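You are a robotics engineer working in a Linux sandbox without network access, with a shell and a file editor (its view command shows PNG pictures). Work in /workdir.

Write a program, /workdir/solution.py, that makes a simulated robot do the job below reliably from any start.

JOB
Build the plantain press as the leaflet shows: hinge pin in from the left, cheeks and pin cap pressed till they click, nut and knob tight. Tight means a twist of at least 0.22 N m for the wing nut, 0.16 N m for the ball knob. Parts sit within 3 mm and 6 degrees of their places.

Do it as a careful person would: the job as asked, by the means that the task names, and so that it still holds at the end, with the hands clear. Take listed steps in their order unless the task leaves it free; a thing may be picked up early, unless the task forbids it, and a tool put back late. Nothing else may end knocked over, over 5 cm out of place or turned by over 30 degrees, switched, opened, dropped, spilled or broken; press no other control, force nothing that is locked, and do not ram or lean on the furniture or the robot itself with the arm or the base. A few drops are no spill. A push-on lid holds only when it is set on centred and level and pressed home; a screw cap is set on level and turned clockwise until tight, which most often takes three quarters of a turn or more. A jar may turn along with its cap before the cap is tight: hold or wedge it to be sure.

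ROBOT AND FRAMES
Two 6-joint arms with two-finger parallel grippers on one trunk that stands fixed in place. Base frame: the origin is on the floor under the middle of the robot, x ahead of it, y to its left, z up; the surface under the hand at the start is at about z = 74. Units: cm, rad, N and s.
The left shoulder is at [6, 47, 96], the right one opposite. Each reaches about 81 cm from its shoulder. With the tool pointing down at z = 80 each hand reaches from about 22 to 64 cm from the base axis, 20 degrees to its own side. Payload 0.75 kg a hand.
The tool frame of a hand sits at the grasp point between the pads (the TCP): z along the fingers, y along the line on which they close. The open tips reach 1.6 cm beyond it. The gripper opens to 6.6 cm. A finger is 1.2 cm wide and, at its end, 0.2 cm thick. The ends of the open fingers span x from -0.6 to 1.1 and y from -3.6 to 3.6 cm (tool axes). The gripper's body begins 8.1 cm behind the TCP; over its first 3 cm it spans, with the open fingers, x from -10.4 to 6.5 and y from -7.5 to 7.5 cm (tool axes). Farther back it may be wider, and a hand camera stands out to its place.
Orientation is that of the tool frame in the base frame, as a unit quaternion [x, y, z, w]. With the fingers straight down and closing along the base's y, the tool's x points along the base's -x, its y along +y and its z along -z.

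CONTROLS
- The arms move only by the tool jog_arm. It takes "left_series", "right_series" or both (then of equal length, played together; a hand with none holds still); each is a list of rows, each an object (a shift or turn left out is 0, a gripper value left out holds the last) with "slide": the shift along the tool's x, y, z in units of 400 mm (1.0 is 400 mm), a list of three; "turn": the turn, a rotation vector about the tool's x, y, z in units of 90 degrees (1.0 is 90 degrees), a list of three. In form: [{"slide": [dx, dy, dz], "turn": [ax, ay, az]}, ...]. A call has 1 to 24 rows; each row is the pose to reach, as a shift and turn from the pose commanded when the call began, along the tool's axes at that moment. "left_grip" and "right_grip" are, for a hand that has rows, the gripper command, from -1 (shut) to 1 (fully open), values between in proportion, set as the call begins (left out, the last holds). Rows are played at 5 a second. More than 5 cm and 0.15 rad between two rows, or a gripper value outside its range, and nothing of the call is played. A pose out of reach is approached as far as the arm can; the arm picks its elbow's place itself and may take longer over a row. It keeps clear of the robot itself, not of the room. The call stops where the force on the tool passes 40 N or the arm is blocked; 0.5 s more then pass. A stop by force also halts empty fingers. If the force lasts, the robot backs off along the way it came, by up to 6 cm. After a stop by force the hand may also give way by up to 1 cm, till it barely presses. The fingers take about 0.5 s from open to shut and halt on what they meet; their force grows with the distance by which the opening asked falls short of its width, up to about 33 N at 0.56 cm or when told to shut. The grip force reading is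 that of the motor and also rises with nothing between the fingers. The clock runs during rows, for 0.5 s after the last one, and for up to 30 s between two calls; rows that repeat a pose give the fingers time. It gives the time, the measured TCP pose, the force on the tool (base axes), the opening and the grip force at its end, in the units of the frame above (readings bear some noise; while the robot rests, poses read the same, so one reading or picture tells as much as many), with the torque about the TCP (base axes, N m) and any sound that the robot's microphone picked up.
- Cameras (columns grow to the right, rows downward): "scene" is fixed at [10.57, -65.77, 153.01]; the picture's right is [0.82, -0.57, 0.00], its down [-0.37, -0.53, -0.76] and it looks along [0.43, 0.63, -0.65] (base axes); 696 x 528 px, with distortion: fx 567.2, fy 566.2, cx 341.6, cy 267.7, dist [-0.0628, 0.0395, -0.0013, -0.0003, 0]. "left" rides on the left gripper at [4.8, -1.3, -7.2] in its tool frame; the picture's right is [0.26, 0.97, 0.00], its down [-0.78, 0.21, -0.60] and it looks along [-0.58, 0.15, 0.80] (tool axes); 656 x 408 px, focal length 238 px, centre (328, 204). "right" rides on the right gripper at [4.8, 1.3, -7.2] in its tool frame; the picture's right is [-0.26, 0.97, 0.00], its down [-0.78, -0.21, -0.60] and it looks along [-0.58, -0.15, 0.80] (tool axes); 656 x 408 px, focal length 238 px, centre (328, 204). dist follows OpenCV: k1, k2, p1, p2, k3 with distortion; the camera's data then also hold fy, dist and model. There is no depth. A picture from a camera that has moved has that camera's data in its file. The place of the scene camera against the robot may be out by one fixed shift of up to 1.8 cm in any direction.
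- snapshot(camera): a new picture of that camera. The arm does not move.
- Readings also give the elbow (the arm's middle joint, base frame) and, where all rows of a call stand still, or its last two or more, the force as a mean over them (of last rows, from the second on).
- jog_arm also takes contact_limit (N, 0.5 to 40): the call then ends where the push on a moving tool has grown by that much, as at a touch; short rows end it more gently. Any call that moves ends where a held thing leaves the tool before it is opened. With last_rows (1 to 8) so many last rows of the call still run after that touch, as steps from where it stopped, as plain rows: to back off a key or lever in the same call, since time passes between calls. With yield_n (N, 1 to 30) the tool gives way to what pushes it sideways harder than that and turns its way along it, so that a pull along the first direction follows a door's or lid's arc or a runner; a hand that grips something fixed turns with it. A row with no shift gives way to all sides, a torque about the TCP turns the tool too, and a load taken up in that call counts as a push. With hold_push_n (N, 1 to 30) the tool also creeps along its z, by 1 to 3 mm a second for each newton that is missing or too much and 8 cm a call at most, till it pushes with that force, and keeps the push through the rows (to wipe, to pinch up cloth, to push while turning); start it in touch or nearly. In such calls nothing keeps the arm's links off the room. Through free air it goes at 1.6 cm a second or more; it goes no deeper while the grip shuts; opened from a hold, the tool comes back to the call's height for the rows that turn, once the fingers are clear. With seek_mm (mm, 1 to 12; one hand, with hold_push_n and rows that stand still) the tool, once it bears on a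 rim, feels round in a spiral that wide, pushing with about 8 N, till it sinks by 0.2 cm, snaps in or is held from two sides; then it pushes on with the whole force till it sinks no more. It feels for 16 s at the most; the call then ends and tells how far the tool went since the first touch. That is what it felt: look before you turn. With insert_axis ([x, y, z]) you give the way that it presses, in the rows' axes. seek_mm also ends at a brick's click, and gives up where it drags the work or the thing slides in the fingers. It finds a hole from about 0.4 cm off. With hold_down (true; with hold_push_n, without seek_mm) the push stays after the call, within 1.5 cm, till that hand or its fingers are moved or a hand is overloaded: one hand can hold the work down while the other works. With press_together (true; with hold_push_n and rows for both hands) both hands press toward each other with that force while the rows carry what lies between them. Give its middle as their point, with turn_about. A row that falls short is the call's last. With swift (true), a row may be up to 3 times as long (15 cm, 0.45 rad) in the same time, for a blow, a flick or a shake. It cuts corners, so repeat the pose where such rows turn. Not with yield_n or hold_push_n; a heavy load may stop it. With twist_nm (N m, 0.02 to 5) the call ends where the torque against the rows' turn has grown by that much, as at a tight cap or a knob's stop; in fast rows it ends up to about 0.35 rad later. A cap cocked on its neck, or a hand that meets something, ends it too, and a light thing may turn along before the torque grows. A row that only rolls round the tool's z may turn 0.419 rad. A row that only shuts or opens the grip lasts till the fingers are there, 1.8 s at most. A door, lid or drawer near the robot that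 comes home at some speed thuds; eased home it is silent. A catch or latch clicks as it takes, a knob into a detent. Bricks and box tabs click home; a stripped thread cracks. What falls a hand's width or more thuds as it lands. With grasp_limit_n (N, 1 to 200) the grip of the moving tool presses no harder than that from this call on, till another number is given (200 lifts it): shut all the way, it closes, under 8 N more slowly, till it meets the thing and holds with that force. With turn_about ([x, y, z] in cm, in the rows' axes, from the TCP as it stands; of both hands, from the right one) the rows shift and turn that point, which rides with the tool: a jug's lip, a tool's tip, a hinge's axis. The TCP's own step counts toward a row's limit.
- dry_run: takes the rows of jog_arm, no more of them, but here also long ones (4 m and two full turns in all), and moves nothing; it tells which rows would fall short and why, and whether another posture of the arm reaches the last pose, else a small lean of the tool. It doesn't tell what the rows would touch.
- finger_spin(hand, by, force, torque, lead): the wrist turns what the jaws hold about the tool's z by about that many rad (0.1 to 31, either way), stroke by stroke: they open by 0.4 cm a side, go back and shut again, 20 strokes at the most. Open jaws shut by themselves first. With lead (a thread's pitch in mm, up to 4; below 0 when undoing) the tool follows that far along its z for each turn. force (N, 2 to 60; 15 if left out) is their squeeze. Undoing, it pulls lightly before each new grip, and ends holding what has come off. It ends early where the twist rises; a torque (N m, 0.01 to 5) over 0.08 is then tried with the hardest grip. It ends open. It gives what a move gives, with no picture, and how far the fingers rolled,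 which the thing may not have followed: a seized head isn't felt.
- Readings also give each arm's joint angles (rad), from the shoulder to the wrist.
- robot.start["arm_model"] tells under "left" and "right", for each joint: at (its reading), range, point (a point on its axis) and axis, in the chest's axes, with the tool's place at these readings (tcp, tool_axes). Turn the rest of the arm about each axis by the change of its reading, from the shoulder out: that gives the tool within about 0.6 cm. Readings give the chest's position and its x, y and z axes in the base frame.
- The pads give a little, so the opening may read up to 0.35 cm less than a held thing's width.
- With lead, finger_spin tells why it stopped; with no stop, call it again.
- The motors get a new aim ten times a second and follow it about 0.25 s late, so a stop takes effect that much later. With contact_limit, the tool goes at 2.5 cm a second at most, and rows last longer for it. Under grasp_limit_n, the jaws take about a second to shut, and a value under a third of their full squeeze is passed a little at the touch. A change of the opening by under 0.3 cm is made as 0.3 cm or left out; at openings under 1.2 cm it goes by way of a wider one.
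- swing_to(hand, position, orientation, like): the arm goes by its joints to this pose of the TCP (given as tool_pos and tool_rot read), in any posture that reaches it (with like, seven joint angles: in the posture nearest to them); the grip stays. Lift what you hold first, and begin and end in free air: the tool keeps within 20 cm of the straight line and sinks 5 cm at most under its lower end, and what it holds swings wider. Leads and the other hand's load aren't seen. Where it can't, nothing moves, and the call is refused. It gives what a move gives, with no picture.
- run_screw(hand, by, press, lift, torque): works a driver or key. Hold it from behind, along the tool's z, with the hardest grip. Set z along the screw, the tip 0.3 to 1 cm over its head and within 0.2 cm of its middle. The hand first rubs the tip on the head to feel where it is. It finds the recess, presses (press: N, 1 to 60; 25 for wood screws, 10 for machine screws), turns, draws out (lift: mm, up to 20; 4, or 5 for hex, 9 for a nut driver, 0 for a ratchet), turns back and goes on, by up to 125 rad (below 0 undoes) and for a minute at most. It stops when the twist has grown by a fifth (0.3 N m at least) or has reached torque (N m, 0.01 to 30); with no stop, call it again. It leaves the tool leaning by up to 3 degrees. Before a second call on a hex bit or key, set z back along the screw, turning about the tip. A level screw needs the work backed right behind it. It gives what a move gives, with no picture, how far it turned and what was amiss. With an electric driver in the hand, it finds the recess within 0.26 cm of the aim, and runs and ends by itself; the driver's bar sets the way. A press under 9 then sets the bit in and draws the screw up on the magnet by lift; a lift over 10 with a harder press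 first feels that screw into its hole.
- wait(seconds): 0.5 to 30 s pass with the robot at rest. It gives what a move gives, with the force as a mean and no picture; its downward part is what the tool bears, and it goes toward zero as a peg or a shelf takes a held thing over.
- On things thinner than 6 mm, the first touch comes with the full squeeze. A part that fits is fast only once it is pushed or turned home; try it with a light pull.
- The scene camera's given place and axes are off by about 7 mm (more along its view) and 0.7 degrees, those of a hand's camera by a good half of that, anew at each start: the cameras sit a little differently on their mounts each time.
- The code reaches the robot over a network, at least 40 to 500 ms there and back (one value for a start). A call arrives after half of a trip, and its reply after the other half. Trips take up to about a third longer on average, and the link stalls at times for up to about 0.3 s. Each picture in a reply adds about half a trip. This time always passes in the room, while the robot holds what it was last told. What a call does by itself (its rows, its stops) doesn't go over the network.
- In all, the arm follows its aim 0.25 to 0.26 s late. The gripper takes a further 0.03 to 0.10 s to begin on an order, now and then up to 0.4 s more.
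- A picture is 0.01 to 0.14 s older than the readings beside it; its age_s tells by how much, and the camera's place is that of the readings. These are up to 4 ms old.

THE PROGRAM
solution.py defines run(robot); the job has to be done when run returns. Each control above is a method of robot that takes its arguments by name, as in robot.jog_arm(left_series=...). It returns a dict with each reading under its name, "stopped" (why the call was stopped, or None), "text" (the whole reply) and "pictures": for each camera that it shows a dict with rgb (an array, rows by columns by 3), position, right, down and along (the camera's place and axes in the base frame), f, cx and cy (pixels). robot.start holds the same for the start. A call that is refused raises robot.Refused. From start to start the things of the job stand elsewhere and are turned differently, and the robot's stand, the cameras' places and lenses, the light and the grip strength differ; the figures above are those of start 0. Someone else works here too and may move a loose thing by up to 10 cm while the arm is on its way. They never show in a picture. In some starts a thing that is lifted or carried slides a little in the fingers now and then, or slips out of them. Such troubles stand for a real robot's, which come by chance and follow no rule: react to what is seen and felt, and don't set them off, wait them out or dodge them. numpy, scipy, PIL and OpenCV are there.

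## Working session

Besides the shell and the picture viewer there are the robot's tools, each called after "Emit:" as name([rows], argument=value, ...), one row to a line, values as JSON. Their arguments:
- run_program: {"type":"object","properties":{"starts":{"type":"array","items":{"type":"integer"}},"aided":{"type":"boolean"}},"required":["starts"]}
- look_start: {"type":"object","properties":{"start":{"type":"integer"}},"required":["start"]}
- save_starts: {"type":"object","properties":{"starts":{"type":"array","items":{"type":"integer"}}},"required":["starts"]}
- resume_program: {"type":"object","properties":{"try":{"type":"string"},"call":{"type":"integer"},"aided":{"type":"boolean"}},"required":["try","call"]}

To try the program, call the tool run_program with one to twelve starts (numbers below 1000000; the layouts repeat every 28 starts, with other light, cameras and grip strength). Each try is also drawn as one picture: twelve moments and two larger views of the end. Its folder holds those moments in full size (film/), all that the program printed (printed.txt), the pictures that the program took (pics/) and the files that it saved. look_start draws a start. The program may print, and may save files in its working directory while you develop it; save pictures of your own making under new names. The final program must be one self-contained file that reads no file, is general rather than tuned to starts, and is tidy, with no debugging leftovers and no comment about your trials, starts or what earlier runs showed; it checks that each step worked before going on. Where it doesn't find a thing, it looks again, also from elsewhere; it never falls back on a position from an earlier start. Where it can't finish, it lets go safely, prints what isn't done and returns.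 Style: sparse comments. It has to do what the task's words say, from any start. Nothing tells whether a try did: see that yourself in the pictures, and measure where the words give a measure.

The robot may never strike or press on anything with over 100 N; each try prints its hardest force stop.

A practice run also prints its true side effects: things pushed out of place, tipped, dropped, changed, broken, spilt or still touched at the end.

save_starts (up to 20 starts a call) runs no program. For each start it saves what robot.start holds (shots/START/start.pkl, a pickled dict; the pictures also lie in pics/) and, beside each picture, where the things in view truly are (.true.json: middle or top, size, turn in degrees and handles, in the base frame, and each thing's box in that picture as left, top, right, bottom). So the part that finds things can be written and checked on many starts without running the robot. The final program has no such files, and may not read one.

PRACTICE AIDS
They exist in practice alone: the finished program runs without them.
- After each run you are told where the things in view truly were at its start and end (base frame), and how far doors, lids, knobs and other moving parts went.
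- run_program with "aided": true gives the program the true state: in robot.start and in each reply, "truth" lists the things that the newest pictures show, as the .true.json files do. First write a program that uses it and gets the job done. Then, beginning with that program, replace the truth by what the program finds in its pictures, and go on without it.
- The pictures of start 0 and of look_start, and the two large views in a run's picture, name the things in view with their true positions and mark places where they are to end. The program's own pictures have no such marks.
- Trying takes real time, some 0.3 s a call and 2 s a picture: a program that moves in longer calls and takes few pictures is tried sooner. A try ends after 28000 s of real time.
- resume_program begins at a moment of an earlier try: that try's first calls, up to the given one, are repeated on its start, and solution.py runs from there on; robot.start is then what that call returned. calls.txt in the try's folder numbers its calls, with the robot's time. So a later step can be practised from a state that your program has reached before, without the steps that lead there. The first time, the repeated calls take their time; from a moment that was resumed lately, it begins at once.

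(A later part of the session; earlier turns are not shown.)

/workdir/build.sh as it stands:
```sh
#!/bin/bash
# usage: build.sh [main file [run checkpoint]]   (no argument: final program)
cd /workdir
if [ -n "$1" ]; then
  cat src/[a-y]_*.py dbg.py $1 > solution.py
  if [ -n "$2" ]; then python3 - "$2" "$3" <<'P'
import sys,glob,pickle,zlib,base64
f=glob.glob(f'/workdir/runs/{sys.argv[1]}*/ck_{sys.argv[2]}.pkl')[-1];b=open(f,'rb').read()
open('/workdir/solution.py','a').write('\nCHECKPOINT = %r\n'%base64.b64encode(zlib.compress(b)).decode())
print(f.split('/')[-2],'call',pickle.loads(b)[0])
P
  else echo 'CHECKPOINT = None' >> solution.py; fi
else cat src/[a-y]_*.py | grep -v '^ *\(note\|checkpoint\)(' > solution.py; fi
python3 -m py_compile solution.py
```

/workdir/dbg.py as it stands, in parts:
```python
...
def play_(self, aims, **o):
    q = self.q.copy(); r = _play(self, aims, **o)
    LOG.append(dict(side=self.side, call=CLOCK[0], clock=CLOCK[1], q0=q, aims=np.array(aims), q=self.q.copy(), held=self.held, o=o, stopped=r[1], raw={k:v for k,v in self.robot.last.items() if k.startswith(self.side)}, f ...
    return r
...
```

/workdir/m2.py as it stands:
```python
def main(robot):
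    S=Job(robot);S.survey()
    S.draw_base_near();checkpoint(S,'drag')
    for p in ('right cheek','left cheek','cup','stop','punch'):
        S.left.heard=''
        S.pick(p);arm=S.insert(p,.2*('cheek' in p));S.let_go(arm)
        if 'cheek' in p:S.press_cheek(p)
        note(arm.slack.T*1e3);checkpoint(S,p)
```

```bash
cd /workdir && cat src/d_arm.py
```

```text
class Trouble(Exception):
    pass


DOWN = turn('y', 180)
JOINTS = [0, 1, 3, 4, 5, 6]
FINE_JOINTS = [1, 3, 4]
STIFFNESS = np.array([70, 265, 227, 35, 58, 25.0])
FULL_OPENING = 6.6


def hand(x, y, z, yaw=0.0, tilt=0.0):
    """Tool pose with the fingers down, leaning by tilt toward the heading yaw, where its camera looks."""
    return shift(x, y, z) @ turn('z', yaw) @ turn('y', -tilt) @ DOWN


class Arm:
    """Moves in true poses: it makes up for the joints' offsets (fix) and for their friction (slack)."""

    def __init__(self, robot, side):
        self.robot, self.side = robot, side
        model, chest = robot.start['arm_model'][side], np.array(robot.start['chest position'])
        self.zero, self.limits = np.array(model['at'])[JOINTS], np.array(model['range'])[JOINTS]
        self.points = np.array(model['point'])[JOINTS] + chest
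        self.axes = np.array(model['axis'])[JOINTS]
        self.axes /= norm(self.axes, axis=1)[:, None]
        self.tool = frame(*np.array(model['tool_axes']), model['tcp'] + chest)
        self.fix = np.zeros(9)
        self.slack = np.c_[[0, -18, -8, 0, 0, 0], [5.5, 13, 7, 2, 2.5, 5]] * 1e-3
        self.doubt = np.array([np.diag([3e-3 + 0.3 * abs(sag), 0.2 * band]) ** 2 for sag, band in self.slack])
        self.read(robot.start)
        self.aim = self.forward(self.q)[0]
        picture = robot.start['pictures'][side]
        self.mount = inv(self.aim) @ View(picture, None).pose
        self.grey = table_tone(picture['rgb'])
        self.held, self.in_hand, self.heard = None, None, ''

    def forward(self, q):
        T, axes, points = np.eye(4), [], []
        for axis, point, change in zip(self.axes, self.points, q - self.zero):
            axes.append(T[:3, :3] @ axis)
            points.append(carry(T, point))
            T = T @ shift(*point) @ twist(np.r_[0, 0, 0, axis * change]) @ shift(*-point)
        T = T @ self.tool
        return T, np.c_[np.cross(axes, T[:3, 3] - points), axes].T

    def backward(self, goal, q):
        scale = np.r_[1, 1, 1, 20, 20, 20]
        for _ in range(25):
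            T, jacobian = self.forward(q)
            error, jacobian = scale * np.r_[goal[:3, 3] - T[:3, 3], untwist(goal @ inv(T))[3:]], scale[:, None] * jacobian
            if norm(error) < 1e-3:
                break
            step = np.linalg.solve(jacobian.T @ jacobian + 0.02 * np.eye(6), jacobian.T @ error)
            q = q + step / max(1, abs(step).max() / 0.3)
        return q

    def joints(self, goal, near):
        return self.backward(shift(*-self.fix[6:]) @ goal, near + self.fix[:6]) - self.fix[:6]

    def true_pose(self, q, fix):
        return shift(*fix[6:]) @ self.forward(q + fix[:6])[0]

    @property
    def pose(self):
        return self.true_pose(self.q, self.fix)

    def stretch(self, goal):
        """Distance from the shoulder to the wrist; the straight arm has 60.6."""
        return norm(carry(goal, [0, 0, -20]) - self.points[1] - self.fix[6:])

    def read(self, reply):
        key = self.side + '_'
        T = shift(*reply[key + 'tool_pos'])
        T[:3, :3] = Rotation.from_quat(reply[key + 'tool_rot']).as_matrix()
        self.q = self.backward(T, np.array(reply[key + 'joint angles'])[JOINTS])
        self.width = reply[key + 'width']
        self.force = np.array(reply.get(key + 'mean force', reply[key + 'ft_force']))
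        self.moment = np.array(reply[key + 'moment'])

    def rows(self, poses):
        rows = [untwist(inv(self.aim) @ T) for T in poses]
        return [{'slide': (v[:3] / 40).tolist(), 'turn': (v[3:] / (np.pi / 2)).tolist()} for v in rows]

    def poses(self, aims):
        poses = [self.aim]
        for q in aims:
            last, T = poses[-1], self.forward(q)[0]
            step = untwist(inv(last) @ T)
            count = int(max(norm(step[:3]) / 4.5, norm(step[3:]) / 0.14)) + 1
            poses += [between(last, T, s / count) for s in range(1, count + 1)]
        return np.array(poses[1:])

    def after(self, reply, aim):
        self.read(reply)
        self.aim = self.forward(self.q)[0] if reply['stopped'] else aim
        self.heard += ' '.join(line for line in reply['text'].splitlines() if line.startswith('heard'))
        return reply['stopped']

    def take_over(self):
        """Makes the commanded pose a known one; rows count from it."""
        aim = self.forward(self.q + self.slack[:, 0])[0]
        self.after(self.robot.swing_to(hand=self.side, position=aim[:3, 3].tolist(),
                                       orientation=Rotation.from_matrix(aim[:3, :3]).as_quat().tolist()), aim)

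    def play(self, aims, **options):
        """Sends joint aims, at most 24 to a call. Returns why they were stopped, or None."""
        poses = self.poses(aims)
        for part in np.array_split(poses, -(-len(poses) // 24)):
            stopped = self.after(self.robot.jog_arm(**{self.side + '_series': self.rows(part)}, **options), part[-1])
            if stopped:
                return stopped

    def path(self, goals, pace):
        """Joint aims along straight lines, each ahead of its joint by the friction; also the last joints."""
        start, q, way, aims = self.pose, self.q, np.zeros(6), []
        for goal in goals:
            move = untwist(inv(start) @ goal)
            count = int(max(norm(move[:3]) / pace, norm(move[3:]) / 0.08, 0) * 1.25) + 1
            for s in np.arange(1, count + 1) / count:
                q, last = self.joints(between(start, goal, s - 0.25 * np.sin(2 * np.pi * s) / (2 * np.pi)), q), q
                way = np.clip(way + (q - last) / 1.5e-3, -1, 1)
                aims.append(q + self.slack[:, 0] + way * self.slack[:, 1])
            start = goal
        if norm(self.true_pose(q, self.fix)[:3, 3] - start[:3, 3]) > 0.5:
            raise Trouble(f'the {self.side} hand cannot reach {start[:3, 3].round()}')
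        return aims, q, way

    def learn(self, q, way, travel, noise):
        """Updates each joint's sag and friction from how far it fell short of q."""
        self.doubt[:, 0, 0] += (2e-4 + min(travel, 0.7) * np.array([1, 5, 3, 2, 2, 1]) * 1e-3) ** 2
        self.doubt[:, 1, 1] += (0.02 * self.slack[:, 1]) ** 2
        for j in np.flatnonzero(abs(way) == 1):
            h = np.array([1, way[j]])
            gain = self.doubt[j] @ h / (h @ self.doubt[j] @ h + noise ** 2)
            self.slack[j] += gain * np.clip(q[j] - self.q[j], -0.015, 0.015)
            self.doubt[j] -= np.outer(gain, h @ self.doubt[j])

    def move(self, *goals, pace=2.5, free=True, **options):
        aims, q, way = self.path(goals, pace)
        travel = abs(q - self.q).max()
        rest = q + self.slack[:, 0] + 0.3 * way * self.slack[:, 1]
        stopped = self.play(aims + [aims[-1], rest], **options)
        if free and not stopped:
            self.learn(q, way, travel, 2.5e-3 if pace < 1.3 else 5e-3)
        return stopped

    def fine_step(self, point, step):
        """Turns of the shoulder and the wrist that shift this point of the tool; the other joints stay stuck."""
        T, jacobian = self.forward(self.q + self.fix[:6])
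        jacobian = (jacobian[:3] + np.cross(jacobian[3:].T, T[:3, :3] @ point).T)[:, FINE_JOINTS]
        change = np.zeros(6)
        change[FINE_JOINTS] = np.linalg.solve(jacobian.T @ jacobian + 4 * np.eye(3), jacobian.T @ step)
        return change

    def nudge(self, point, place):
        change = self.fine_step(point, place - carry(self.pose, point))
        lead, still = np.where(abs(change) > 8e-4, np.sign(change), 0) * self.slack[:, 1], self.q + self.slack[:, 0]
        count = 2 + int(abs(change).max() / 6e-3)
        aims = [still + lead + change * s / count for s in range(1, count + 1)]
        return self.play(aims + [aims[-1], aims[-1] - 0.7 * lead])

    def settle(self, goal, point, way, within):
        """Brings a point of the tool to its place, most exactly across the direction way."""
        place = carry(goal, point)
        for _ in range(6):
            miss = place - carry(self.pose, point)
            if norm(miss) > 0.35 or angle(inv(goal) @ self.pose) > 1.0:
                self.move(goal, pace=0.5)
            elif norm(miss - 0.6 * (miss @ way) * way) > within:
                self.nudge(point, place)
            else:
                break

    def leaning(self, q, force):
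        """Joint aims that press with this force (base axes) on what holds the tool at q."""
        push = self.forward(q)[1][:3].T @ force / 100 / STIFFNESS
        return q + self.slack[:, 0] + push

    def stir(self, point, place, way, force, radius):
        """Presses lightly along way while a point of the tool circles about a place."""
        across = np.linalg.svd(way[None])[2][1:]
        off = across.T @ across @ (place - carry(self.pose, point))
        start = self.leaning(self.q, force * way)
        start += np.clip((start - self.q - self.slack[:, 0]) / 2e-3, -1, 1) * self.slack[:, 1]
        circles = [radius * (0.3 + 0.7 * s) * np.array([np.cos(19 * s), np.sin(19 * s)]) for s in np.linspace(0, 1, 21)]
        return self.play([start + self.fine_step(point, off + c @ across) for c in circles] + [start, start])

    def grip(self, opening, rows=4, **options):
        options[self.side + '_grip'] = float(np.clip(2 * opening / FULL_OPENING - 1, -1, 1))
        return self.play([self.q + self.slack[:, 0]] * rows, **options)
```

```bash
cd /workdir && cat src/c_vision.py src/e_scene.py
```

```text
# Colours: log(red / green), log(blue / green) and log brightness against the table's, with their spreads.
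COLOURS = {
    'table': ((0.0, 0.0, -0.25), (0.11, 0.16, 0.6)),
    'green': ((-0.6, -0.42, -0.9), (0.27, 0.24, 0.7)),
    'slot': ((-0.35, -0.35, -1.7), (0.3, 0.3, 0.6)),
    'oak': ((0.3, -0.62, -0.3), (0.12, 0.2, 0.7)),
    'beech': ((0.25, -0.38, -0.1), (0.12, 0.2, 0.6)),
    'bore': ((0.35, -0.45, -1.0), (0.2, 0.3, 0.6)),
    'white': ((0.02, -0.04, 0.15), (0.1, 0.15, 0.35)),
    'steel': ((0.02, -0.06, -0.15), (0.14, 0.25, 0.6)),
    'black': ((0.02, 0.0, -1.6), (0.18, 0.22, 0.42)),
    'red': ((1.1, -0.05, -0.6), (0.35, 0.2, 0.7)),
    'brass': ((0.22, -1.0, -0.3), (0.13, 0.25, 0.7)),
}
COLOURS['finger'] = COLOURS['black']
NAMES = list(COLOURS)
MEANS, SPREADS = np.array(list(COLOURS.values())).transpose(1, 0, 2)
TABLE_ID, FINGER_ID = NAMES.index('table'), NAMES.index('finger')


def tones(rgb):
    c = np.log(rgb + 8.0)
    return np.stack([c[..., 0] - c[..., 1], c[..., 2] - c[..., 1], np.log(rgb.mean(-1) + 8.0)], -1)


def table_tone(rgb):
    t = tones(cv2.blur(rgb, (5, 5))[::4, ::4].astype(np.float32)).reshape(-1, 3)
    t = t[(abs(t[:, 0] - 0.05) < 0.22) & (abs(t[:, 1] + 0.08) < 0.26) & (t[:, 2] > 4.2)]
    return np.median(t, 0) if len(t) > 200 else None


class View:
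    """One picture. Shapes are given to it in the camera's frame."""

    def __init__(self, picture, grey):
        self.rgb = picture['rgb']
        self.image = cv2.GaussianBlur(self.rgb.astype(np.float32), (0, 0), 0.6)
        self.f = picture['f']
        self.centre = np.array([picture['cx'], picture['cy']]) - 0.5
        self.size = np.array(self.rgb.shape[1::-1])
        self.pose = frame(*[picture[k] for k in ('right', 'down', 'along', 'position')])
        self.grey = grey

    def pixels(self, points):
        return self.f * points[..., :2] / np.maximum(points[..., 2:], 1e-3) + self.centre

    def rays(self, uv):
        return np.concatenate([(uv - self.centre) / self.f, np.ones_like(uv[..., :1])], -1)

    def inside(self, uv, margin=2):
        return ((uv > margin) & (uv < self.size - 1 - margin)).all(-1)

    def sample(self, uv):
        return cv2.remap(self.image, uv.astype(np.float32), None, cv2.INTER_LINEAR, borderMode=cv2.BORDER_REPLICATE)

    def likeness(self, rgb, colour):
        d = (tones(rgb) - self.grey - MEANS[colour]) / SPREADS[colour]
        return 1 / (1 + ((d ** 2).sum(-1) / 5) ** 3)

    def cast(self, shape, uv):
        """Depth, solid and colour that the model shows at these pixels."""
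        rays = self.rays(uv)
        depth, owner = np.full(len(uv), np.inf), np.full(len(uv), -1)
        for i, (planes, ends, _, _) in enumerate(shape.solids):
            points, pick = ends.reshape(-1, 3), np.arange(len(uv))
            if points[:, 2].min() > 0.1:
                seen = self.pixels(points)
                pick = pick[((uv >= seen.min(0)) & (uv <= seen.max(0))).all(1)]
            slope = rays[pick] @ planes[:, :3].T + 1e-12
            t = -planes[:, 3] / slope
            near, far = np.where(slope < 0, t, 0).max(1), np.where(slope > 0, t, np.inf).min(1)
            hit = (near < far) & (near > 0) & (near < depth[pick])
            depth[pick[hit]], owner[pick[hit]] = near[hit], i
        return depth, owner, np.array([NAMES.index(s[3]) for s in shape.solids] + [TABLE_ID])[owner]

    def edges(self, shape, others, step):
        """Points on the shape's visible edges, their normals in the picture and the colours on either side."""
        lines, owners = [], []
        for i, (planes, ends, sides, _) in enumerate(shape.solids):
            front = (planes[:, 3] > 0)[sides]
            sharp = (planes[sides[:, 0], :3] * planes[sides[:, 1], :3]).sum(1) < 0.6
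            lines.append(ends[(front[:, 0] != front[:, 1]) | (front[:, 0] & sharp)])
            owners.append(np.full(len(lines[-1]), i))
        lines, owners = np.concatenate(lines), np.concatenate(owners)
        keep = lines[:, :, 2].max(1) > 1.6
        a, b, owners = lines[keep, 0], lines[keep, 1], owners[keep]
        for p, q in ((a, b), (b, a)):
            cut = p[:, 2] < 1.5
            p[cut] += (q - p)[cut] * ((1.5 - p[cut, 2]) / (q - p)[cut, 2])[:, None]
        along = self.pixels(b) - self.pixels(a)
        length = norm(along, axis=1) + 1e-9
        marks = np.arange(step / 2, length.sum(), step)
        line = np.searchsorted(np.cumsum(length), marks)
        s = 1 - (np.cumsum(length)[line] - marks) / length[line]
        s = s * a[line, 2] / (s * a[line, 2] + (1 - s) * b[line, 2])
        points = a[line] + s[:, None] * (b - a)[line]
        keep = self.inside(self.pixels(points), 4)
        points, line = points[keep], line[keep]
        normal = (along / length[:, None])[line] @ [[0, 1], [-1, 0]]
        uv, whole = self.pixels(points), shape + others
        depth, owner, colour = [v.reshape(2, -1) for v in self.cast(whole, np.r_[uv - normal, uv + normal])]
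        own = owner == owners[line]
        hidden = self.cast(whole, uv)[0] < points[:, 2] - 0.06
        keep = own.any(0) & ~hidden & ~(~own & (depth < points[:, 2] - 0.6)).any(0)
        if shape.solids[0][3] != 'finger':
            keep &= (self.cast(others, np.r_[uv - 3 * normal, uv + 3 * normal])[2] != FINGER_ID).reshape(2, -1).all(0)
        keep &= (colour != FINGER_ID).any(0)
        return points[keep], normal[keep], colour[:, keep]

    def profile(self, uv, normal, colour, reach):
        """How well each place along each normal looks like the edge that is expected there."""
        t = np.arange(-reach - 3, reach + 3.1, 0.5)
        line = uv[:, None] + t[:, None] * normal[:, None]
        side = (normal @ [[0, 1.2], [-1.2, 0]])[:, None]
        rgb = (self.sample(line) + self.sample(line + side) + self.sample(line - side)) / 3
        before, after = rgb[:, 2:-10], rgb[:, 10:-2]
        slope = norm(rgb[:, 2:] - rgb[:, :-2], axis=-1)
        low, mid, high = slope[:, 4:-6], slope[:, 5:-5], slope[:, 6:-4]
        place = t[6:-6] + 0.25 * np.clip((high - low) / (2 * mid - low - high + 1e-6), -1, 1)
        contrast = norm(np.log((after + 12) / (before + 12)), axis=-1)
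        score = ((mid >= low) & (mid > high)) * contrast ** 3 / (contrast ** 3 + 0.2 ** 3)
        first, second = colour[0][:, None], colour[1][:, None]
        beyond = [np.maximum(self.likeness(c, k), 0.25 * (k == TABLE_ID)) for c, k in ((before, first), (after, second))]
        expected = ((MEANS[second] - MEANS[first]) * (tones(after) - tones(before)) * [3, 3, 1]).sum(-1)
        score *= beyond[0] * beyond[1] * np.where(first == second, 0.4, np.where(expected > 0, 1, 0.2))
        return place, score * self.inside(line[:, 6:-6])

    def fit(self, shape, prior, spread, others, reach, start=None, step=4):
        """Moves the shape's pose until its edges match. spread is the covariance of the prior, in the shape's
        own axes. Returns the pose, the share of the edges that were found and the covariance."""
        pose, weight = prior if start is None else start, inv(spread)
        for wide, narrow in ((reach, max(reach / 5, 1.5)), (max(reach / 3, 3), 1.2), (2.5, 0.7)):
            points, normal, colour = self.edges(shape.at(pose), others, step)
            if len(points) < 8:
                return prior, 0.0, spread
            place, score = self.profile(self.pixels(points), normal, colour, int(1.3 * wide) + 1)
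            pull = self.f / points[:, 2:] * np.c_[normal, -(normal * points[:, :2]).sum(1) / points[:, 2]]
            pull = pull @ pose[:3, :3]
            jacobian = np.c_[pull, np.cross(carry(inv(pose), points), pull)]
            offset, move = untwist(inv(prior) @ pose), np.zeros(6)
            for sigma in np.geomspace(wide / 1.5, narrow, 10):
                w = score * np.exp(-0.5 * ((place - (jacobian @ move)[:, None]) / sigma) ** 2)
                total = w.sum(1) + 1e-9
                trust = total / (total + 0.15) / max(0.5 * sigma, 1.0) ** 2 * step / 8
                info = jacobian.T @ (jacobian * trust[:, None]) + weight
                move = np.linalg.solve(info, jacobian.T @ (trust * (w * place).sum(1) / total) - weight @ offset)
            pose = pose @ twist(move)
        plain = colour[0] != colour[1]
        return pose, (total[plain] > 0.1).sum() / max(plain.sum(), 8), inv(info)

    def candidates(self, camera, shape, others, yaws, count):
        """Likely places of a thing that lies on the table, from a plan view of its first solid's colour."""
        cell, corner = 0.4, np.array([15.0, -45.0])
        body = Shape(shape.solids[:1]).corners()
        plan = corner + cell * np.stack(np.meshgrid(np.arange(190), np.arange(270), indexing='ij'), -1)
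        points = carry(inv(camera), np.dstack([plan, np.full(plan.shape[:2], TABLE + 0.75 * body[:, 2].max())]))
        uv = self.pixels(points)
        seen = self.inside(uv) & (points[..., 2] > 3)
        seen[seen] = self.cast(others, uv[seen])[2] != FINGER_ID
        match = self.likeness(self.sample(uv), NAMES.index(shape.solids[0][3]))
        match = np.where(seen, 2 * match - 1, 0).astype(np.float32)
        half, found = int(norm(body[:, :2], axis=1).max() / cell) + 6, []
        for yaw in yaws:
            outline = cv2.convexHull((carry(turn('z', yaw), body)[:, 1::-1] / cell + half).round().astype(np.int32))
            inner = cv2.fillConvexPoly(np.zeros((2 * half + 1,) * 2, np.float32), outline, 1)
            rim = cv2.dilate(inner, np.ones((7, 7))) - inner
            score = cv2.filter2D(match, -1, inner / inner.sum() - 0.5 * rim / rim.sum(), borderType=cv2.BORDER_CONSTANT)
            peaks = (score == cv2.dilate(score, np.ones((half, half)))) & (score > 0.3)
            found += [(s, *xy, yaw) for s, xy in zip(score[peaks], plan[peaks])]
        best = []
        for _, x, y, yaw in sorted(found, reverse=True):
            if len(best) < count and all(np.hypot(x - a, y - b) > half * cell / 2 for a, b, _ in best):
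                best.append((x, y, yaw))
        return best


class Scene:
    """Where things are. A Kalman filter holds both arms' offsets and the places of the base and the boards."""

    def __init__(self, robot):
        self.robot = robot
        self.left, self.right = Arm(robot, 'left'), Arm(robot, 'right')
        self.state = np.zeros(18 + 3 * len(HOLDERS))
        self.left.fix, self.right.fix = self.state[:9], self.state[9:18]
        arm = np.r_[np.radians([1.2, 0.7, 0.7, 3.5, 2.5, 2.5]), 0.4, 0.4, 0.3]
        self.doubt = np.diag(np.r_[arm, arm, np.ones(3 * len(HOLDERS))] ** 2)
        self.found = set()
        self.sits = {part: (board, shift(*place)) for part, (board, place, _) in PARTS.items()}

    def slots(self, holder):
        return 18 + 3 * HOLDERS.index(holder) + np.arange(3)

    def pose(self, holder):
        return flat(*self.state[self.slots(holder)])

    def unsure(self, holder, length, degrees):
        i = self.slots(holder)
        self.doubt[i, i] += np.array([length, length, degrees]) ** 2

    def shape(self, holder, without=None):
        parts = [SHAPES[p].at(T) for p, (on, T) in self.sits.items() if on == holder and p != without]
        return sum(parts, SHAPES[holder])

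    def snap(self, arm):
        picture = self.robot.snapshot(camera=arm.side)['pictures'][arm.side]
        return View(picture, arm.grey)

    def things(self, without=None):
        return sum((self.shape(h, without).at(self.pose(h)) for h in self.found if h != without), Shape())

    def surroundings(self, arm, without=None):
        """What the hand's camera should see, in its own frame."""
        near = fingers(arm.width)
        if arm.held not in (None, without):
            near += SHAPES[arm.held].at(arm.in_hand)
        return near.at(inv(arm.mount)) + self.things(without).at(inv(arm.pose @ arm.mount))

    def calibrate(self, arm):
        """Finds the camera's place on the hand from the outline of the fingers."""
        given, spread, fits = inv(arm.mount), spreads(0.4, 0.3), []
        for opening in (2.5, 4.5, 3.5, 5.5):
            arm.grip(opening)
            view = self.snap(arm)
            view.grey = arm.grey = table_tone(view.rgb)
            tries = []
            for depth in (-0.6, 0, 0.6):
                pose = view.fit(fingers(arm.width, (0,)), given, spread, Shape(), 28, given @ shift(z=depth))[0]
                root = fingers(arm.width, (2,)).at(pose)
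                tries.append(view.fit(fingers(arm.width, (0, 1)), given, spread, root, 8, pose))
            pose, share, _ = max(tries, key=lambda t: t[1])
            for other in fits:
                if share > 0.6 and norm(untwist(inv(other) @ pose)[:3]) < 0.08:
                    arm.mount = inv(between(other, pose, 0.5))
                    return
            fits.append(pose)
        raise Trouble(f'the {arm.side} camera does not show its fingers clearly')

    def match(self, arm, view, holder, place, extra, reach):
        """Fits a holder that is expected at place. Returns the share of its edges found, its pose in the
        camera's frame and a function that enters the result in the filter."""
        slots = np.r_[np.arange(9) + 9 * (arm is self.right), self.slots(holder)]

        def predict(v):
            return inv(arm.true_pose(arm.q, v[:9]) @ twist(v[12:]) @ arm.mount) @ flat(*v[9:12])

        values = np.r_[arm.fix, place, np.zeros(6)]
        prior = predict(values)
        slopes = np.stack([untwist(inv(prior) @ predict(values + 1e-4 * e)) / 1e-4 for e in np.eye(18)], 1)
        H = np.zeros((6, len(self.state)))
        H[:, slots] = slopes[:, :12]
        doubt = self.doubt.copy()
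        doubt[slots[9:], slots[9:]] += np.array([extra[0], extra[0], extra[1]]) ** 2
        spread = H @ doubt @ H.T + slopes[:, 12:] @ spreads(0.08, 0.3) @ slopes[:, 12:].T
        pose, share, left = view.fit(self.shape(holder), prior, spread, self.surroundings(arm, holder), reach)

        def accept():
            gain = doubt @ H.T @ inv(spread)
            self.state[slots[9:]] = place
            self.state += gain @ untwist(inv(prior) @ pose)
            self.doubt = doubt - gain @ (spread - left) @ gain.T
            self.found.add(holder)
            return arm.pose @ arm.mount @ pose

        return share, pose, accept

    def search(self, arm, view, holder):
        shape, tries = self.shape(holder), []
        yaws, turns = (range(-90, 90, 4), (0, 180)) if holder == 'base' else (range(-45, 45, 4), (0, 90, 180, 270))
        for x, y, yaw in view.candidates(arm.pose @ arm.mount, shape, fingers(arm.width).at(inv(arm.mount)), yaws, 3):
            for more in turns:
                share, _, accept = self.match(arm, view, holder, (x, y, yaw + more), (3, 6), 16)
                tries.append((share - 0.02 * (more > 0), accept))
        share, accept = max(tries, key=lambda t: t[0], default=(0, None))
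        return accept() if share > 0.65 else None

    def look(self, arm, holder, view=None):
        """The holder's pose as this hand sees it now, or None."""
        view = view or self.snap(arm)
        if holder in self.found:
            for extra, reach in (((0.1, 0.4), 10), ((1.0, 4), 30)):
                share, _, accept = self.match(arm, view, holder, self.state[self.slots(holder)].copy(), extra, reach)
                if share > 0.6:
                    return accept()
        return self.search(arm, view, holder)


    def sight(self, arm, view, part, prior, spread, reach=8):
        """Fits one part near the pose prior. Returns its pose and the share of its edges found."""
        camera = arm.pose @ arm.mount
        pose, share, _ = view.fit(SHAPES[part], inv(camera) @ prior, spread, self.surroundings(arm, part), reach, step=2)
        return camera @ pose, share
```

```bash
cd /workdir && cat src/f_plan.py src/g_job.py
```

```text
PINCH = np.array([0.33, 0.0, 1.2])
FINGERTIP = np.array([0.34, 0.0, 1.52])
DOWNWARD = np.array([0.0, 0.0, -1.0])
REACH = 59.3
SAFE_HEIGHT = TABLE + 19


def outline(shape, count=5):
    ends = np.concatenate([s[1] for s in shape.solids])
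    return np.concatenate([ends[:, 0] + s * (ends[:, 1] - ends[:, 0]) for s in np.linspace(0, 1, count)])


def gripper(arm, width):
    """Points on the outside of the hand, in the tool's frame."""
    body = box((-3, 3), 15, (-11, -8.1), 'black') + box((-10.4, 3), 5, (-18, -8.6), 'black')
    camera = box(3.2, 3.2, (-2.8, 0.1), 'black').at(arm.mount)
    return np.r_[outline(fingers(width, (0,)), 8), outline(fingers(width, (2,)) + camera, 3), outline(body)]


def distance(points, shape):
    """Roughly how far the points stay from the shape, 3 cm at most."""
    return min([(points @ s[0][:, :3].T + s[0][:, 3]).max(1).min() for s in shape.solids] + [3.0])


def pulled_in(arm, goal):
    toward = (arm.points[1] - carry(goal, [0, 0, -20])) * [1, 1, 0]
    while arm.stretch(goal) > REACH - 0.5:
        goal = shift(*0.3 * toward / norm(toward)) @ goal
    return goal


def raised(arm, pose):
    return pulled_in(arm, shift(z=max(SAFE_HEIGHT - pose[2, 3], 0)) @ pose)


def strain(arm, goal, points, obstacles):
    """How awkward it is to come down to this pose and to leave it upward."""
    stretch = max(arm.stretch(goal), arm.stretch(shift(z=3.5) @ goal))
    if stretch > REACH:
        return 100 + stretch
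    points = carry(goal, points)
    room = min(distance(np.r_[points, points + [0, 0, 2], points + [0, 0, 5]], obstacles),
               points[:, 2].min() - TABLE + 0.5)
    outward = goal[:2, 3] - arm.points[1, :2]
    aside = np.degrees(abs(np.angle(complex(*-goal[:2, 0]) / complex(*outward))))
    return (0.25 * max(stretch - 55, 0) ** 2 + 6 * max(1.2 - room, 0) ** 2 + 30 * max(0.2 - room, 0)
            + (aside / 70) ** 2 + max(aside - 130, 0))


def grip_pose(point, yaw=0.0, tilt=0.0, roll=0.0):
    return shift(*point) @ turn('z', yaw) @ turn('x', roll) @ hand(0, 0, 0, 0, tilt) @ shift(*-PINCH)


def spins(axis, angles):
    return [turn(axis, a) for a in angles]


AS_IS, ROUND = [np.eye(4)], spins('z', range(-100, 101, 20))
# Part: hand, point to pinch, width there, heading of the hand, turns that leave it alike, its leading point,
# the way it goes in and how far from its seat it may catch on a rim.
Handling = namedtuple('Handling', 'side point width yaw turns tip way rims')
HANDLING = {
    'right cheek': Handling('left', (0, 0, 5.0), 1.4, 0, AS_IS, (0, 0, 0), DOWNWARD, [1.5]),
    'left cheek': Handling('left', (0, 0, 5.0), 1.4, 0, AS_IS, (0, 0, 0), DOWNWARD, [1.5]),
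    'cup': Handling('left', (0, 0, 1.5), 5.8, 0, ROUND, (0, 0, 0), DOWNWARD, [0.6]),
    'stop': Handling('left', (0, 0, 2.9), 2.2, 0, ROUND, (0, 0, 0), DOWNWARD, [1.3]),
    'punch': Handling('left', (0, 0, 3.75), 1.2, 0, spins('z', (0, -90)), (0, 0, 0), DOWNWARD, [1.5]),
    'lever': Handling('right', (-2.6, 0, 0.9), 3.6, 0, AS_IS, (0, 0, 0), DOWNWARD, [4.3, 3.0, 1.75]),
    'pin': Handling('left', (0, 0.8, -0.1), 1.8, -90, spins('y', range(-30, 31, 10)), (0, -7.9, 0), (0, -1, 0),
                    [7.9, 6.4, 2.7]),
    'cap': Handling('right', (0, -1.05, -0.1), 2.0, 90, spins('y', range(-30, 31, 10)), (0, 0, 0), (0, 1, 0), [1.3]),
    'washer': Handling('right', (0, 0, 0.25), 2.7, 0, ROUND, (0, 0, 0), DOWNWARD, [2.1]),
    'nut': Handling('right', (0, 0, 1.45), 4.1, 0, spins('z', (0, 180)), (0, 0, 0), DOWNWARD, [1.6]),
    'knob': Handling('right', (0, 0, 2.9), 3.7, 0, ROUND, (0, 0, 0), DOWNWARD, [1.6]),
}


def footprint_gap(place, others):
    base = np.c_[outline(box(24, 12, (0.5, 0.6), 'green'), 13)[:, :2], np.full(13 * 12, 0.5)]
    return distance(carry(flat(*place), base), others)


class Job(Scene):
    def park(self, arm):
        s = 1 if arm is self.left else -1
        arm.move(raised(arm, arm.pose), hand(34, 38 * s, 98, -15 * s))

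    def travel(self, arm, goal):
        arm.move(raised(arm, arm.pose), raised(arm, goal), goal)

    def see(self, arm, holder, view=None):
        pose = self.look(arm, holder, view)
        if pose is None:
            raise Trouble(f'the {holder} is not to be seen')
        return pose

    def survey(self):
        for arm, s, board in ((self.right, -1, 'lever board'), (self.left, 1, 'press board')):
            arm.take_over()
            arm.move(hand(40, s * 30, 98, -s * 10, -5))
            self.calibrate(arm)
            arm.grip(FULL_OPENING)
            arm.move(hand(50, s * 27, 100, -s * 15, 5))
            view = self.snap(arm)
            for holder in (board, 'base'):
                T = self.look(arm, holder, view)
                note(holder, dg(T))
            if arm is self.right:
                self.park(arm)

    def next_drag(self, goal_x):
        """The next short shift of the base between the boards, toward where both hands reach it."""
        x, y, yaw = self.state[self.slots('base')]
        boards = sum((box(25, 24, (-9, 9), 'oak').at(self.pose(b)) for b in HOLDERS[1:]), Shape())
        dx = max(goal_x - x, -5.0)

        def cost(dy):
            gaps = [footprint_gap((x + s * dx, y + dy, yaw), boards) for s in (1, 1.7)]
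            return sum(max(2.0 - g, 0) ** 2 for g in gaps) + 0.5 * abs(y + dy - 6) + 0.1 * dy ** 2

        return np.array([dx, min(np.linspace(-0.4, 0.4, 9) * dx, key=cost), 0])

    def draw_base_near(self):
        """Hooks the shut fingers into the round recess and pulls."""
        arm, tip = self.left, np.array([0.6, 0, 1.55])

        def hook(place):
            poses = [shift(*place) @ turn('x', -15) @ hand(0, 0, 0, 0, tilt) @ shift(*-tip) for tilt in range(-6, 42, 2)]
            return next((T for T in poses if arm.stretch(shift(z=2) @ T) < REACH - 0.7), poses[-1])

        def recess(height, x=0.0):
            return carry(base, [1, 0, height]) + [x, 0, 0]

        base = self.pose('base')
        goal_x = TRUNK_FRONT + 2.0 - carry(turn('z', heading(base)), SHAPES['base'].corners())[:, 0].min()
        arm.grip(0)
        self.travel(arm, pulled_in(arm, hook(recess(12))))
        for height in (5.5, 3.2, 1.3):
            base = self.see(arm, 'base')
            arm.move(hook(recess(height, -0.9)), pace=0.8, free=height > 3)
        for _ in range(16):
            base = self.see(arm, 'base')
            step = self.next_drag(goal_x)
            note(dg(base)[[0, 1, 5]], step, carry(inv(base) @ arm.pose, tip), arm.force)
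            if step[0] > -0.7 or carry(inv(base) @ arm.pose, tip)[2] > 2.3:
                break
            along, q = step / norm(step), arm.q
            end = arm.joints(hook(recess(1.3) + step + 1.9 * along), q)
            lead, pull = np.clip((end - q) / 2e-3, -1, 1) * arm.slack[:, 1], 16 * along + [0, 0, -6]
            arm.play([arm.leaning(q + s * (end - q), k * pull) + lead
                      for s, k in ((0, 0.4), (0.1, 0.8), (0.3, 1), (0.5, 1), (0.7, 1), (0.9, 1), (1, 1), (1, 0.8), (0.9, 0.4))])
            self.state[self.slots('base')[:2]] = (carry(arm.pose, tip) - 1.9 * along - base[:3, 0])[:2]
            self.unsure('base', 0.7, 2)
        arm.move(shift(x=0.6) @ arm.pose, shift(0.6, 0, 10) @ arm.pose, pace=1.5, free=False)
        note(dg(self.see(arm, 'base')))

    def place_of(self, part):
        return self.pose('base') @ shift(*PARTS[part][2])

    def best_turn(self, arm, part, pose, grip, width, turns):
        """The turn of a round or square part with which the hand comes at it most easily, and its strain."""
        points, obstacles = gripper(arm, width), self.things(part)
        obstacles += box((0, TRUNK_FRONT), 60, (TABLE, TABLE + 9), 'black')
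        near = carry(pose, [0, 0, 0])
        obstacles.solids = [s for s in obstacles.solids if (s[0] @ np.r_[near, 1]).max() < 16]
        return min(((strain(arm, pose @ T @ grip, points, obstacles), T) for T in turns), key=lambda t: t[0])

    def plan_grip(self, arm, part, pose):
        how, options = HANDLING[part], []
        for tilt in range(20 if part in ('pin', 'cap') else 0, 41, 4):
            for roll in ((0, 4, 7) if part == 'lever' else (0,)):
                grip = grip_pose(how.point, how.yaw, tilt, roll)
                first, T = self.best_turn(arm, part, pose, grip, min(how.width + 1.6, FULL_OPENING), how.turns)
                second, _ = self.best_turn(arm, part, self.place_of(part), grip, how.width + 0.8,
                                           ROUND if part == 'nut' else how.turns)
                options.append((first + second + (tilt / 30) ** 2 + (roll / 6) ** 2, T @ grip, tilt, roll, first, second))
        best = min(options, key=lambda t: t[0])
        note('grip', part, best[2:], dg(best[1]))
        return best[1]

    def find(self, arm, part):
        """Looks at the part where it last sat."""
        holder, seat = self.sits[part]
        view = self.snap(arm)
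        under = self.see(arm, holder, view)
        pose, share = self.sight(arm, view, part, under @ seat, spreads((0.1, 0.1, 0.04), (0.4, 0.4, 1.5)))
        note('find', part, share, dg(inv(under @ shift(*PARTS[part][2 if holder == 'base' else 1])) @ pose))
        if share > 0.5:
            self.sits[part] = holder, inv(under) @ pose
        return pose

    def check_hold(self, arm, view, spread):
        pose, share = self.sight(arm, view, arm.held, arm.pose @ arm.in_hand, spread)
        note('hold', share, arm.width, dg(inv(arm.pose @ arm.in_hand) @ pose))
        if share > 0.5:
            arm.in_hand = inv(arm.pose) @ pose

    def pick(self, part):
        how = HANDLING[part]
        arm = getattr(self, how.side)
        holder, seat = self.sits[part]
        pose = self.pose(holder) @ seat
        grip = self.plan_grip(arm, part, pose)
        top = SHAPES[part].corners()[:, 2].max() - how.point[2] + 1.0
        arm.grip(min(how.width + 1.6, FULL_OPENING), 1)
        self.travel(arm, pulled_in(arm, shift(z=top + 4) @ pose @ grip))
        arm.move(pulled_in(arm, shift(z=top + 0.4) @ self.find(arm, part) @ grip), pace=1.2)
        pose = self.find(arm, part)
        arm.move(pulled_in(arm, shift(z=top) @ pose @ grip), pose @ grip, pace=0.8)
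        arm.settle(pose @ grip, PINCH, DOWNWARD, 0.09)
        pose = self.find(arm, part)
        note('at grip', dg(inv(pose @ grip) @ arm.pose))
        arm.grip(0, 5)
        arm.held, arm.in_hand = part, inv(arm.pose) @ pose
        del self.sits[part]
        note('width', arm.width)
        arm.move(shift(z=1.0) @ arm.pose, shift(z=2.5) @ arm.pose, pulled_in(arm, shift(z=6) @ arm.pose), pace=0.7, free=False)
        self.check_hold(arm, self.snap(arm), spreads(0.15, 3))

    def aim_part(self, arm, seat):
        """Looks at the base and the held part; returns the tool's pose that puts the part in its seat."""
        view = self.snap(arm)
        base = self.see(arm, 'base', view)
        self.check_hold(arm, view, spreads(0.06, 1))
        return base @ seat @ inv(arm.in_hand)

    def insert(self, part, short=0.0):
        """Carries the held part over and feeds it in, up to a distance short of its seat."""
        how = HANDLING[part]
        arm = getattr(self, how.side)
        _, T = self.best_turn(arm, part, self.place_of(part), inv(arm.in_hand), how.width + 0.8,
                              ROUND if part == 'nut' else how.turns)
        seat, way = shift(*PARTS[part][2]) @ T, self.pose('base')[:3, :3] @ how.way

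        def back(distance):
            return shift(*-distance * way) @ goal

        def tip():
            return carry(arm.in_hand, how.tip)

        def to_go():
            return (carry(goal, tip()) - carry(arm.pose, tip())) @ way

        def err():
            return dg(inv(goal @ arm.in_hand @ shift(*how.tip)) @ arm.pose @ arm.in_hand @ shift(*how.tip))

        goal = self.pose('base') @ seat @ inv(arm.in_hand)
        self.travel(arm, pulled_in(arm, shift(z=2) @ back(how.rims[0] + 1.5)))
        goal = self.aim_part(arm, seat)
        arm.move(back(how.rims[0] + 1.0), pace=0.8)
        for rim in how.rims:
            for attempt in range(8):
                goal = self.aim_part(arm, seat)
                arm.move(back(rim + 0.3), pace=0.4, free=rim == how.rims[0] and not attempt)
                goal = self.aim_part(arm, seat)
                arm.settle(back(rim + 0.25), tip(), way, 0.05)
                note('over', rim, err())
                if abs(way[2]) > 0.5:
                    arm.nudge(tip(), carry(back(rim - 0.35), tip()))
                else:
                    arm.move(back(rim - 0.4), pace=0.2, free=False)
                note('probe', err(), arm.force)
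                if to_go() > rim - 0.2:
                    arm.stir(tip(), carry(goal, tip()), way, 2, 0.3)
                    note('stir', err(), arm.force)
                if to_go() < rim - 0.2:
                    break
                arm.move(shift(*-0.5 * way) @ arm.pose, pace=0.4, free=False)
            else:
                raise Trouble(f'the {part} does not go in')
        goal = self.aim_part(arm, seat)
        arm.move(back(short - 0.1), pace=0.3, free=False)
        note('down', err(), arm.force)
        goal = self.aim_part(arm, seat)
        note('seen', err())
        return arm

    def let_go(self, arm):
        part, pose = arm.held, arm.pose @ arm.in_hand
        arm.grip(min(arm.width + 1.0, FULL_OPENING))
        arm.held, self.sits[part] = None, ('base', inv(self.pose('base')) @ pose)
        clear = carry(pose, SHAPES[part].corners())[:, 2].max() - carry(arm.pose, FINGERTIP)[2]
        arm.move(pulled_in(arm, shift(z=clear + 1.5) @ arm.pose), pace=0.8)
        self.find(arm, part)

    def press_cheek(self, part):
        arm = self.left
        arm.grip(0)
        top = self.see(arm, 'base') @ shift(*PARTS[part][2]) @ shift(z=8.0) @ hand(0, 0, 0) @ shift(*-FINGERTIP)
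        arm.move(shift(z=0.5) @ top, pace=0.5)
        arm.settle(shift(z=0.5) @ top, FINGERTIP, DOWNWARD, 0.1)
        arm.move(top, pace=0.2, free=False)
        q = arm.q
        for force in range(16, 70, 8):
            if 'snap' in arm.heard or arm.play([arm.leaning(q, k * force * DOWNWARD) for k in (0.8, 0.9, 1, 1)]):
                break
            note('press', force, arm.force, dg(inv(top) @ arm.pose))
        arm.move(shift(z=2) @ top, pace=1.0)
```

View /workdir/v/leaf.png

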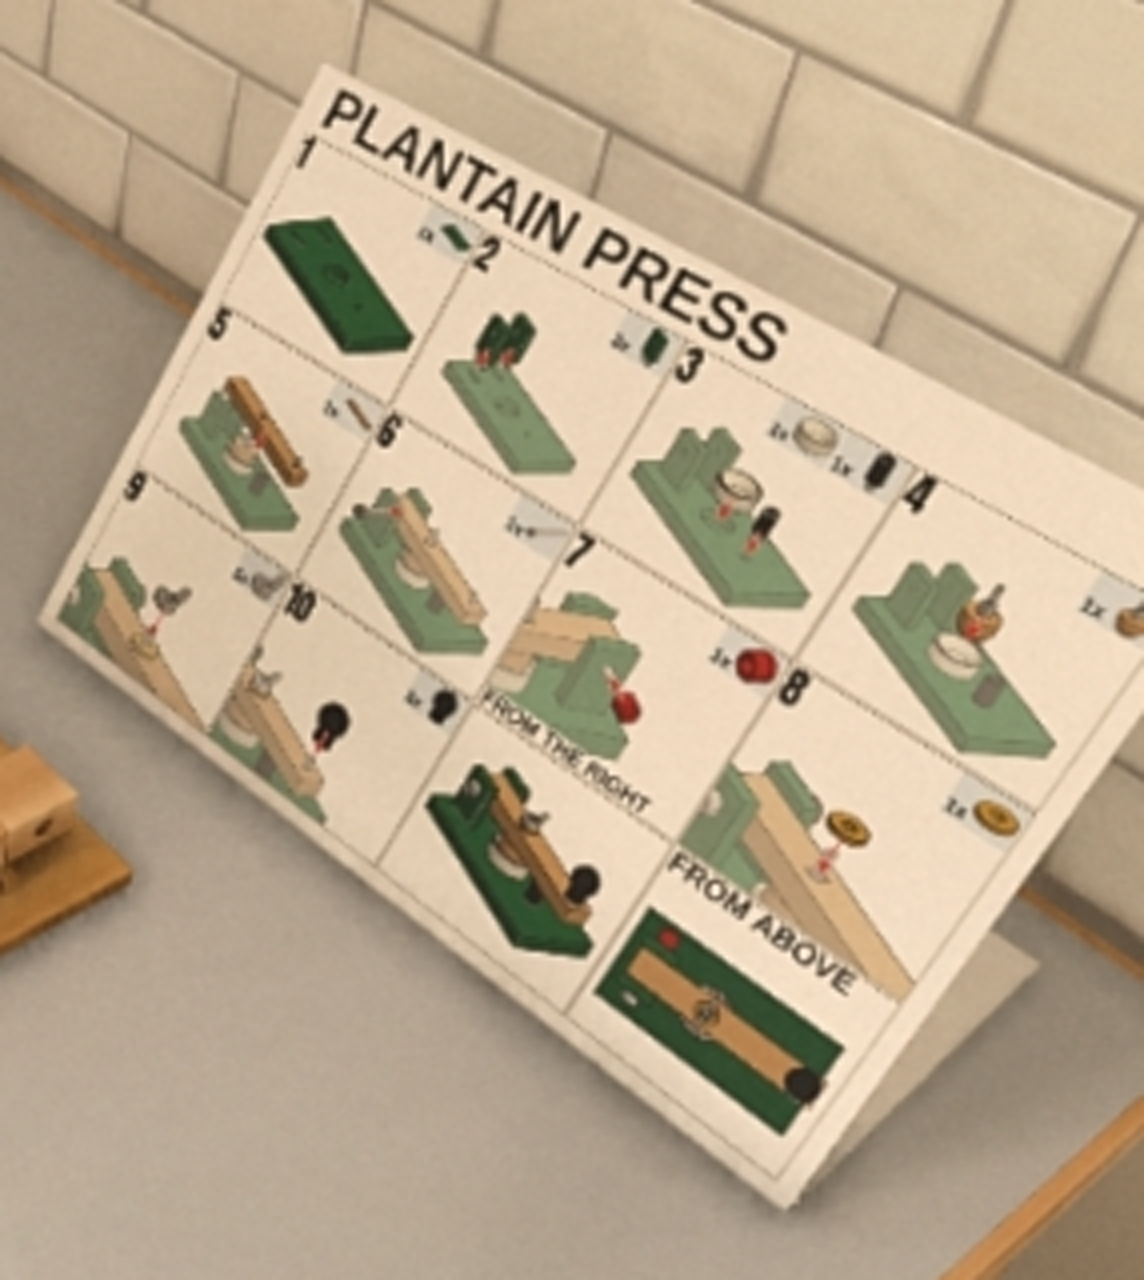

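```bash
cd /workdir && sed -i 's/stopped=r\[1\]/stopped=r/' dbg.py && ./build.sh m2.py && cat show.py k5.py
```

```text
exec(open('/workdir/dev.py').read())
def load(run):
    return pickle.load(open(glob.glob(f'/workdir/runs/{run}*/fits.pkl')[-1],'rb'))
def view(f):
    v=View(dict(rgb=cv2.imdecode(f['rgb'],1),f=237.6,cx=328.,cy=204.,right=[1,0,0],down=[0,1,0],along=[0,0,1],position=[0,0,0]),f['grey']);return v
if __name__=='__main__':
    F=load(sys.argv[1]);s=float(sys.argv[2]);crop=eval(sys.argv[3]);ims=[]
    for k in sys.argv[4:]:
        f=F[int(k)];v=view(f);last={}
        for t in f['fits']: last[len(t[0]),t[0][0][3]]=t
        im=overlay(v,[(Shape(t[0]).at(t[5]),Shape(t[3])) for t in last.values()],s,crop,.8)
        cv2.putText(im,f"{k} "+' '.join('%.2f'%t[6] for t in f['fits']),(3,14),0,.5,(0,0,255),1);ims.append(im)
    mont(ims,'/workdir/v/a.png',max(1,min(len(ims),int(1400//ims[0].shape[1]))))
import pickle,numpy as np,sys,glob
np.set_printoptions(precision=1,suppress=True,linewidth=190)
L=pickle.load(open(glob.glob(f'runs/{sys.argv[1]}*/log.pkl')[-1],'rb'))
for l in L:
    if int(sys.argv[2])<=l['call']<=int(sys.argv[3]):
        print(l['call'],len(l['aims']),'moved',(l['q']-l['q0'])*1e3,'lead',(l['aims'][max(-2,-len(l['aims']))]-l['q'])*1e3,'c',l['slack'][:,0]*1e3,'w',l['slack'][:,1]*1e3)
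```

Emit:
run_program(starts=[0])

```text
start 0: the program ran to its end; ended at 131 s after 79 calls; force stops 0; side effects: none; picture: runs/023_start0/film.png
truly, at the start (base frame, cm): press base middle [58.1, 11.1, 75.2], turned -87.0 degrees; lever stop middle [44.3, 41.8, 77.7], turned -89.0 degrees; cup mould middle [60.1, 30.2, 76.6], turned -89.0 degrees; punch middle [45.6, 29.9, 78.8], turned -89.0 degrees; press lever middle [48.5, -17.2, 78.1], turned -92.0 degrees; hinge pin middle [51.8, 38.9, 76.8], turned 1.0 degrees; thick washer middle [41.1, -8.4, 76.3], turned -92.0 degrees; hinge cheek middle [59.8, 44.7, 79.4], turned -89.0 degrees; hinge cheek middle [59.9, 38.7, 79.4], turned -89.0 degrees; pin cap middle [41.3, -1.9, 76.2], turned -2.0 degrees; wing nut middle [49.3, -3.7, 76.3], turned -92.0 degrees; ball knob middle [56.7, -5.4, 77.7], turned -92.0 degrees; press board middle [52.5, 36.0, 75.4], turned -89.0 degrees; lever board middle [49.1, -9.7, 75.4], turned -92.0 degrees
truly, at the end (base frame, cm): press base middle [44.5, 11.3, 75.2], turned -89.0 degrees; lever stop middle [44.3, 41.8, 77.7], turned -89.0 degrees; cup mould middle [60.1, 30.2, 76.6], turned -89.0 degrees; punch middle [45.6, 29.9, 78.8], turned -89.0 degrees; press lever middle [48.5, -17.2, 78.1], turned -92.0 degrees; hinge pin middle [51.8, 38.9, 76.8], turned 1.0 degrees; thick washer middle [41.1, -8.4, 76.3], turned -92.0 degrees; hinge cheek middle [59.8, 44.7, 79.4], turned -89.0 degrees; hinge cheek middle [53.1, 8.8, 79.1], turned -89.0 degrees; pin cap middle [41.3, -1.9, 76.2], turned -2.0 degrees; ball knob middle [56.7, -5.4, 77.7], turned -92.0 degrees; lever board middle [49.1, -9.7, 75.4], turned -92.0 degrees; press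 board middle [52.5, 36.0, 75.4], turned -89.0 degrees; press leaflet middle [79.0, -27.6, 87.3], turned -87.0 degrees
3.5]
[35 55s v12] ROBOT jog_arm ['stopped in row 8 (left hand): the arm was blocked (hand on something outside); the commanded pose is now the measured one']
[36 55s v13] [46.73 11.28  0.69] [-5.  -1.5  0. ] [-0.72 -0.74  1.76] [-7.5  4.3  1.8]
[37 58s v13] ROBOT jog_arm ['stopped in row 7 (left hand): the arm was blocked (hand on something outside); the commanded pose is now the measured one']
[38 58s v14] [45.43 11.08  0.59] [-5. -1.  0.] [-1.06 -0.73  2.64] [-6.7  2.3  1. ]
[40 61s v15] [45.4  11.25 74.02  0.17  0.01  0.46]
[40 61s v15] checkpoint drag
[40 61s v15] grip right cheek (24, 0, np.float64(0.01914197761464574), np.float64(0.47199212901790094)) [ -0.19   0.     6.23   0.   156.     0.  ]
[43 68s v16] find right cheek 0.97 [-0.   -0.   -0.02  0.01  0.07  0.41]
[45 71s v17] find right cheek 0.88 [ 0.02 -0.01 -0.05 -0.03  0.02  0.48]
[53 84s v18] find right cheek 0.98 [ 0.1   0.01 -0.05  0.06  0.09  0.5 ]
[53 84s v18] at grip [-0.03 -0.02 -0.06  0.05  0.37 -0.15]
[54 86s v18] width 1.36
[56 90s v19] hold 0.94 1.36 [ 0.09 -0.01  0.03 -0.18 -0.72 -0.1 ]
[59 97s v20] hold 0.95 1.36 [ 0.04 -0.01  0.01 -0.05 -0.37  0.08]
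[61 100s v21] hold 0.96 1.36 [-0.05 -0.01 -0.   -0.04  0.3   0.02]
[63 102s v22] hold 0.96 1.36 [-0.04 -0.    0.01  0.01  0.26  0.08]
[69 113s v22] over 1.5 [0.13 0.17 1.86 0.09 0.35 0.79]
[70 115s v22] probe [ 0.21  0.01  1.58 -0.36  0.34  0.71] [-1.9  1.4 -0.5]
[71 121s v22] stir [-0.24  0.1   1.12  0.07  1.05  0.81] [-5.7  3.1  0.4]
[72 121s v23] hold 0.95 1.36 [ 0.02 -0.07  0.05 -0.64 -1.29  0.12]
[73 123s v23] down [ 0.26 -0.08  0.47 -0.04 -0.47 -0.08] [-4.3  2.3 -1. ]
[74 123s v24] hold 0.91 1.36 [-0.06  0.08 -0.02  1.18 -0.29  0.2 ]
[74 123s v24] seen [ 0.22 -0.01  0.5   1.11 -0.76  0.18]
[77 128s v25] find right cheek 0.67 [ 0.17 -0.01  0.47  0.98 -0.93  0.47]
Traceback (most recent call last):
  File "solution.py", line 1018, in run
    try: main(Spy(robot))
         ~~~~^^^^^^^^^^^^
  File "solution.py", line 1027, in main
    if 'cheek' in p:S.press_cheek(p)
                    ~~~~~~~~~~~~~^^^
  File "solution.py", line 958, in press_cheek
    arm.move(shift(z=0.5) @ top, pace=0.5)
    ~~~~~~~~^^^^^^^^^^^^^^^^^^^^^^^^^^^^^^
  File "solution.py", line 499, in move
    aims, q, way = self.path(goals, pace)
                   ~~~~~~~~~^^^^^^^^^^^^^
  File "solution.py", line 485, in path
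    raise Trouble(f'the {self.side} hand cannot reach {start[:3, 3].round()}')
<run_path>.Trouble: the left hand cannot reach [54.  9. 85.]
```

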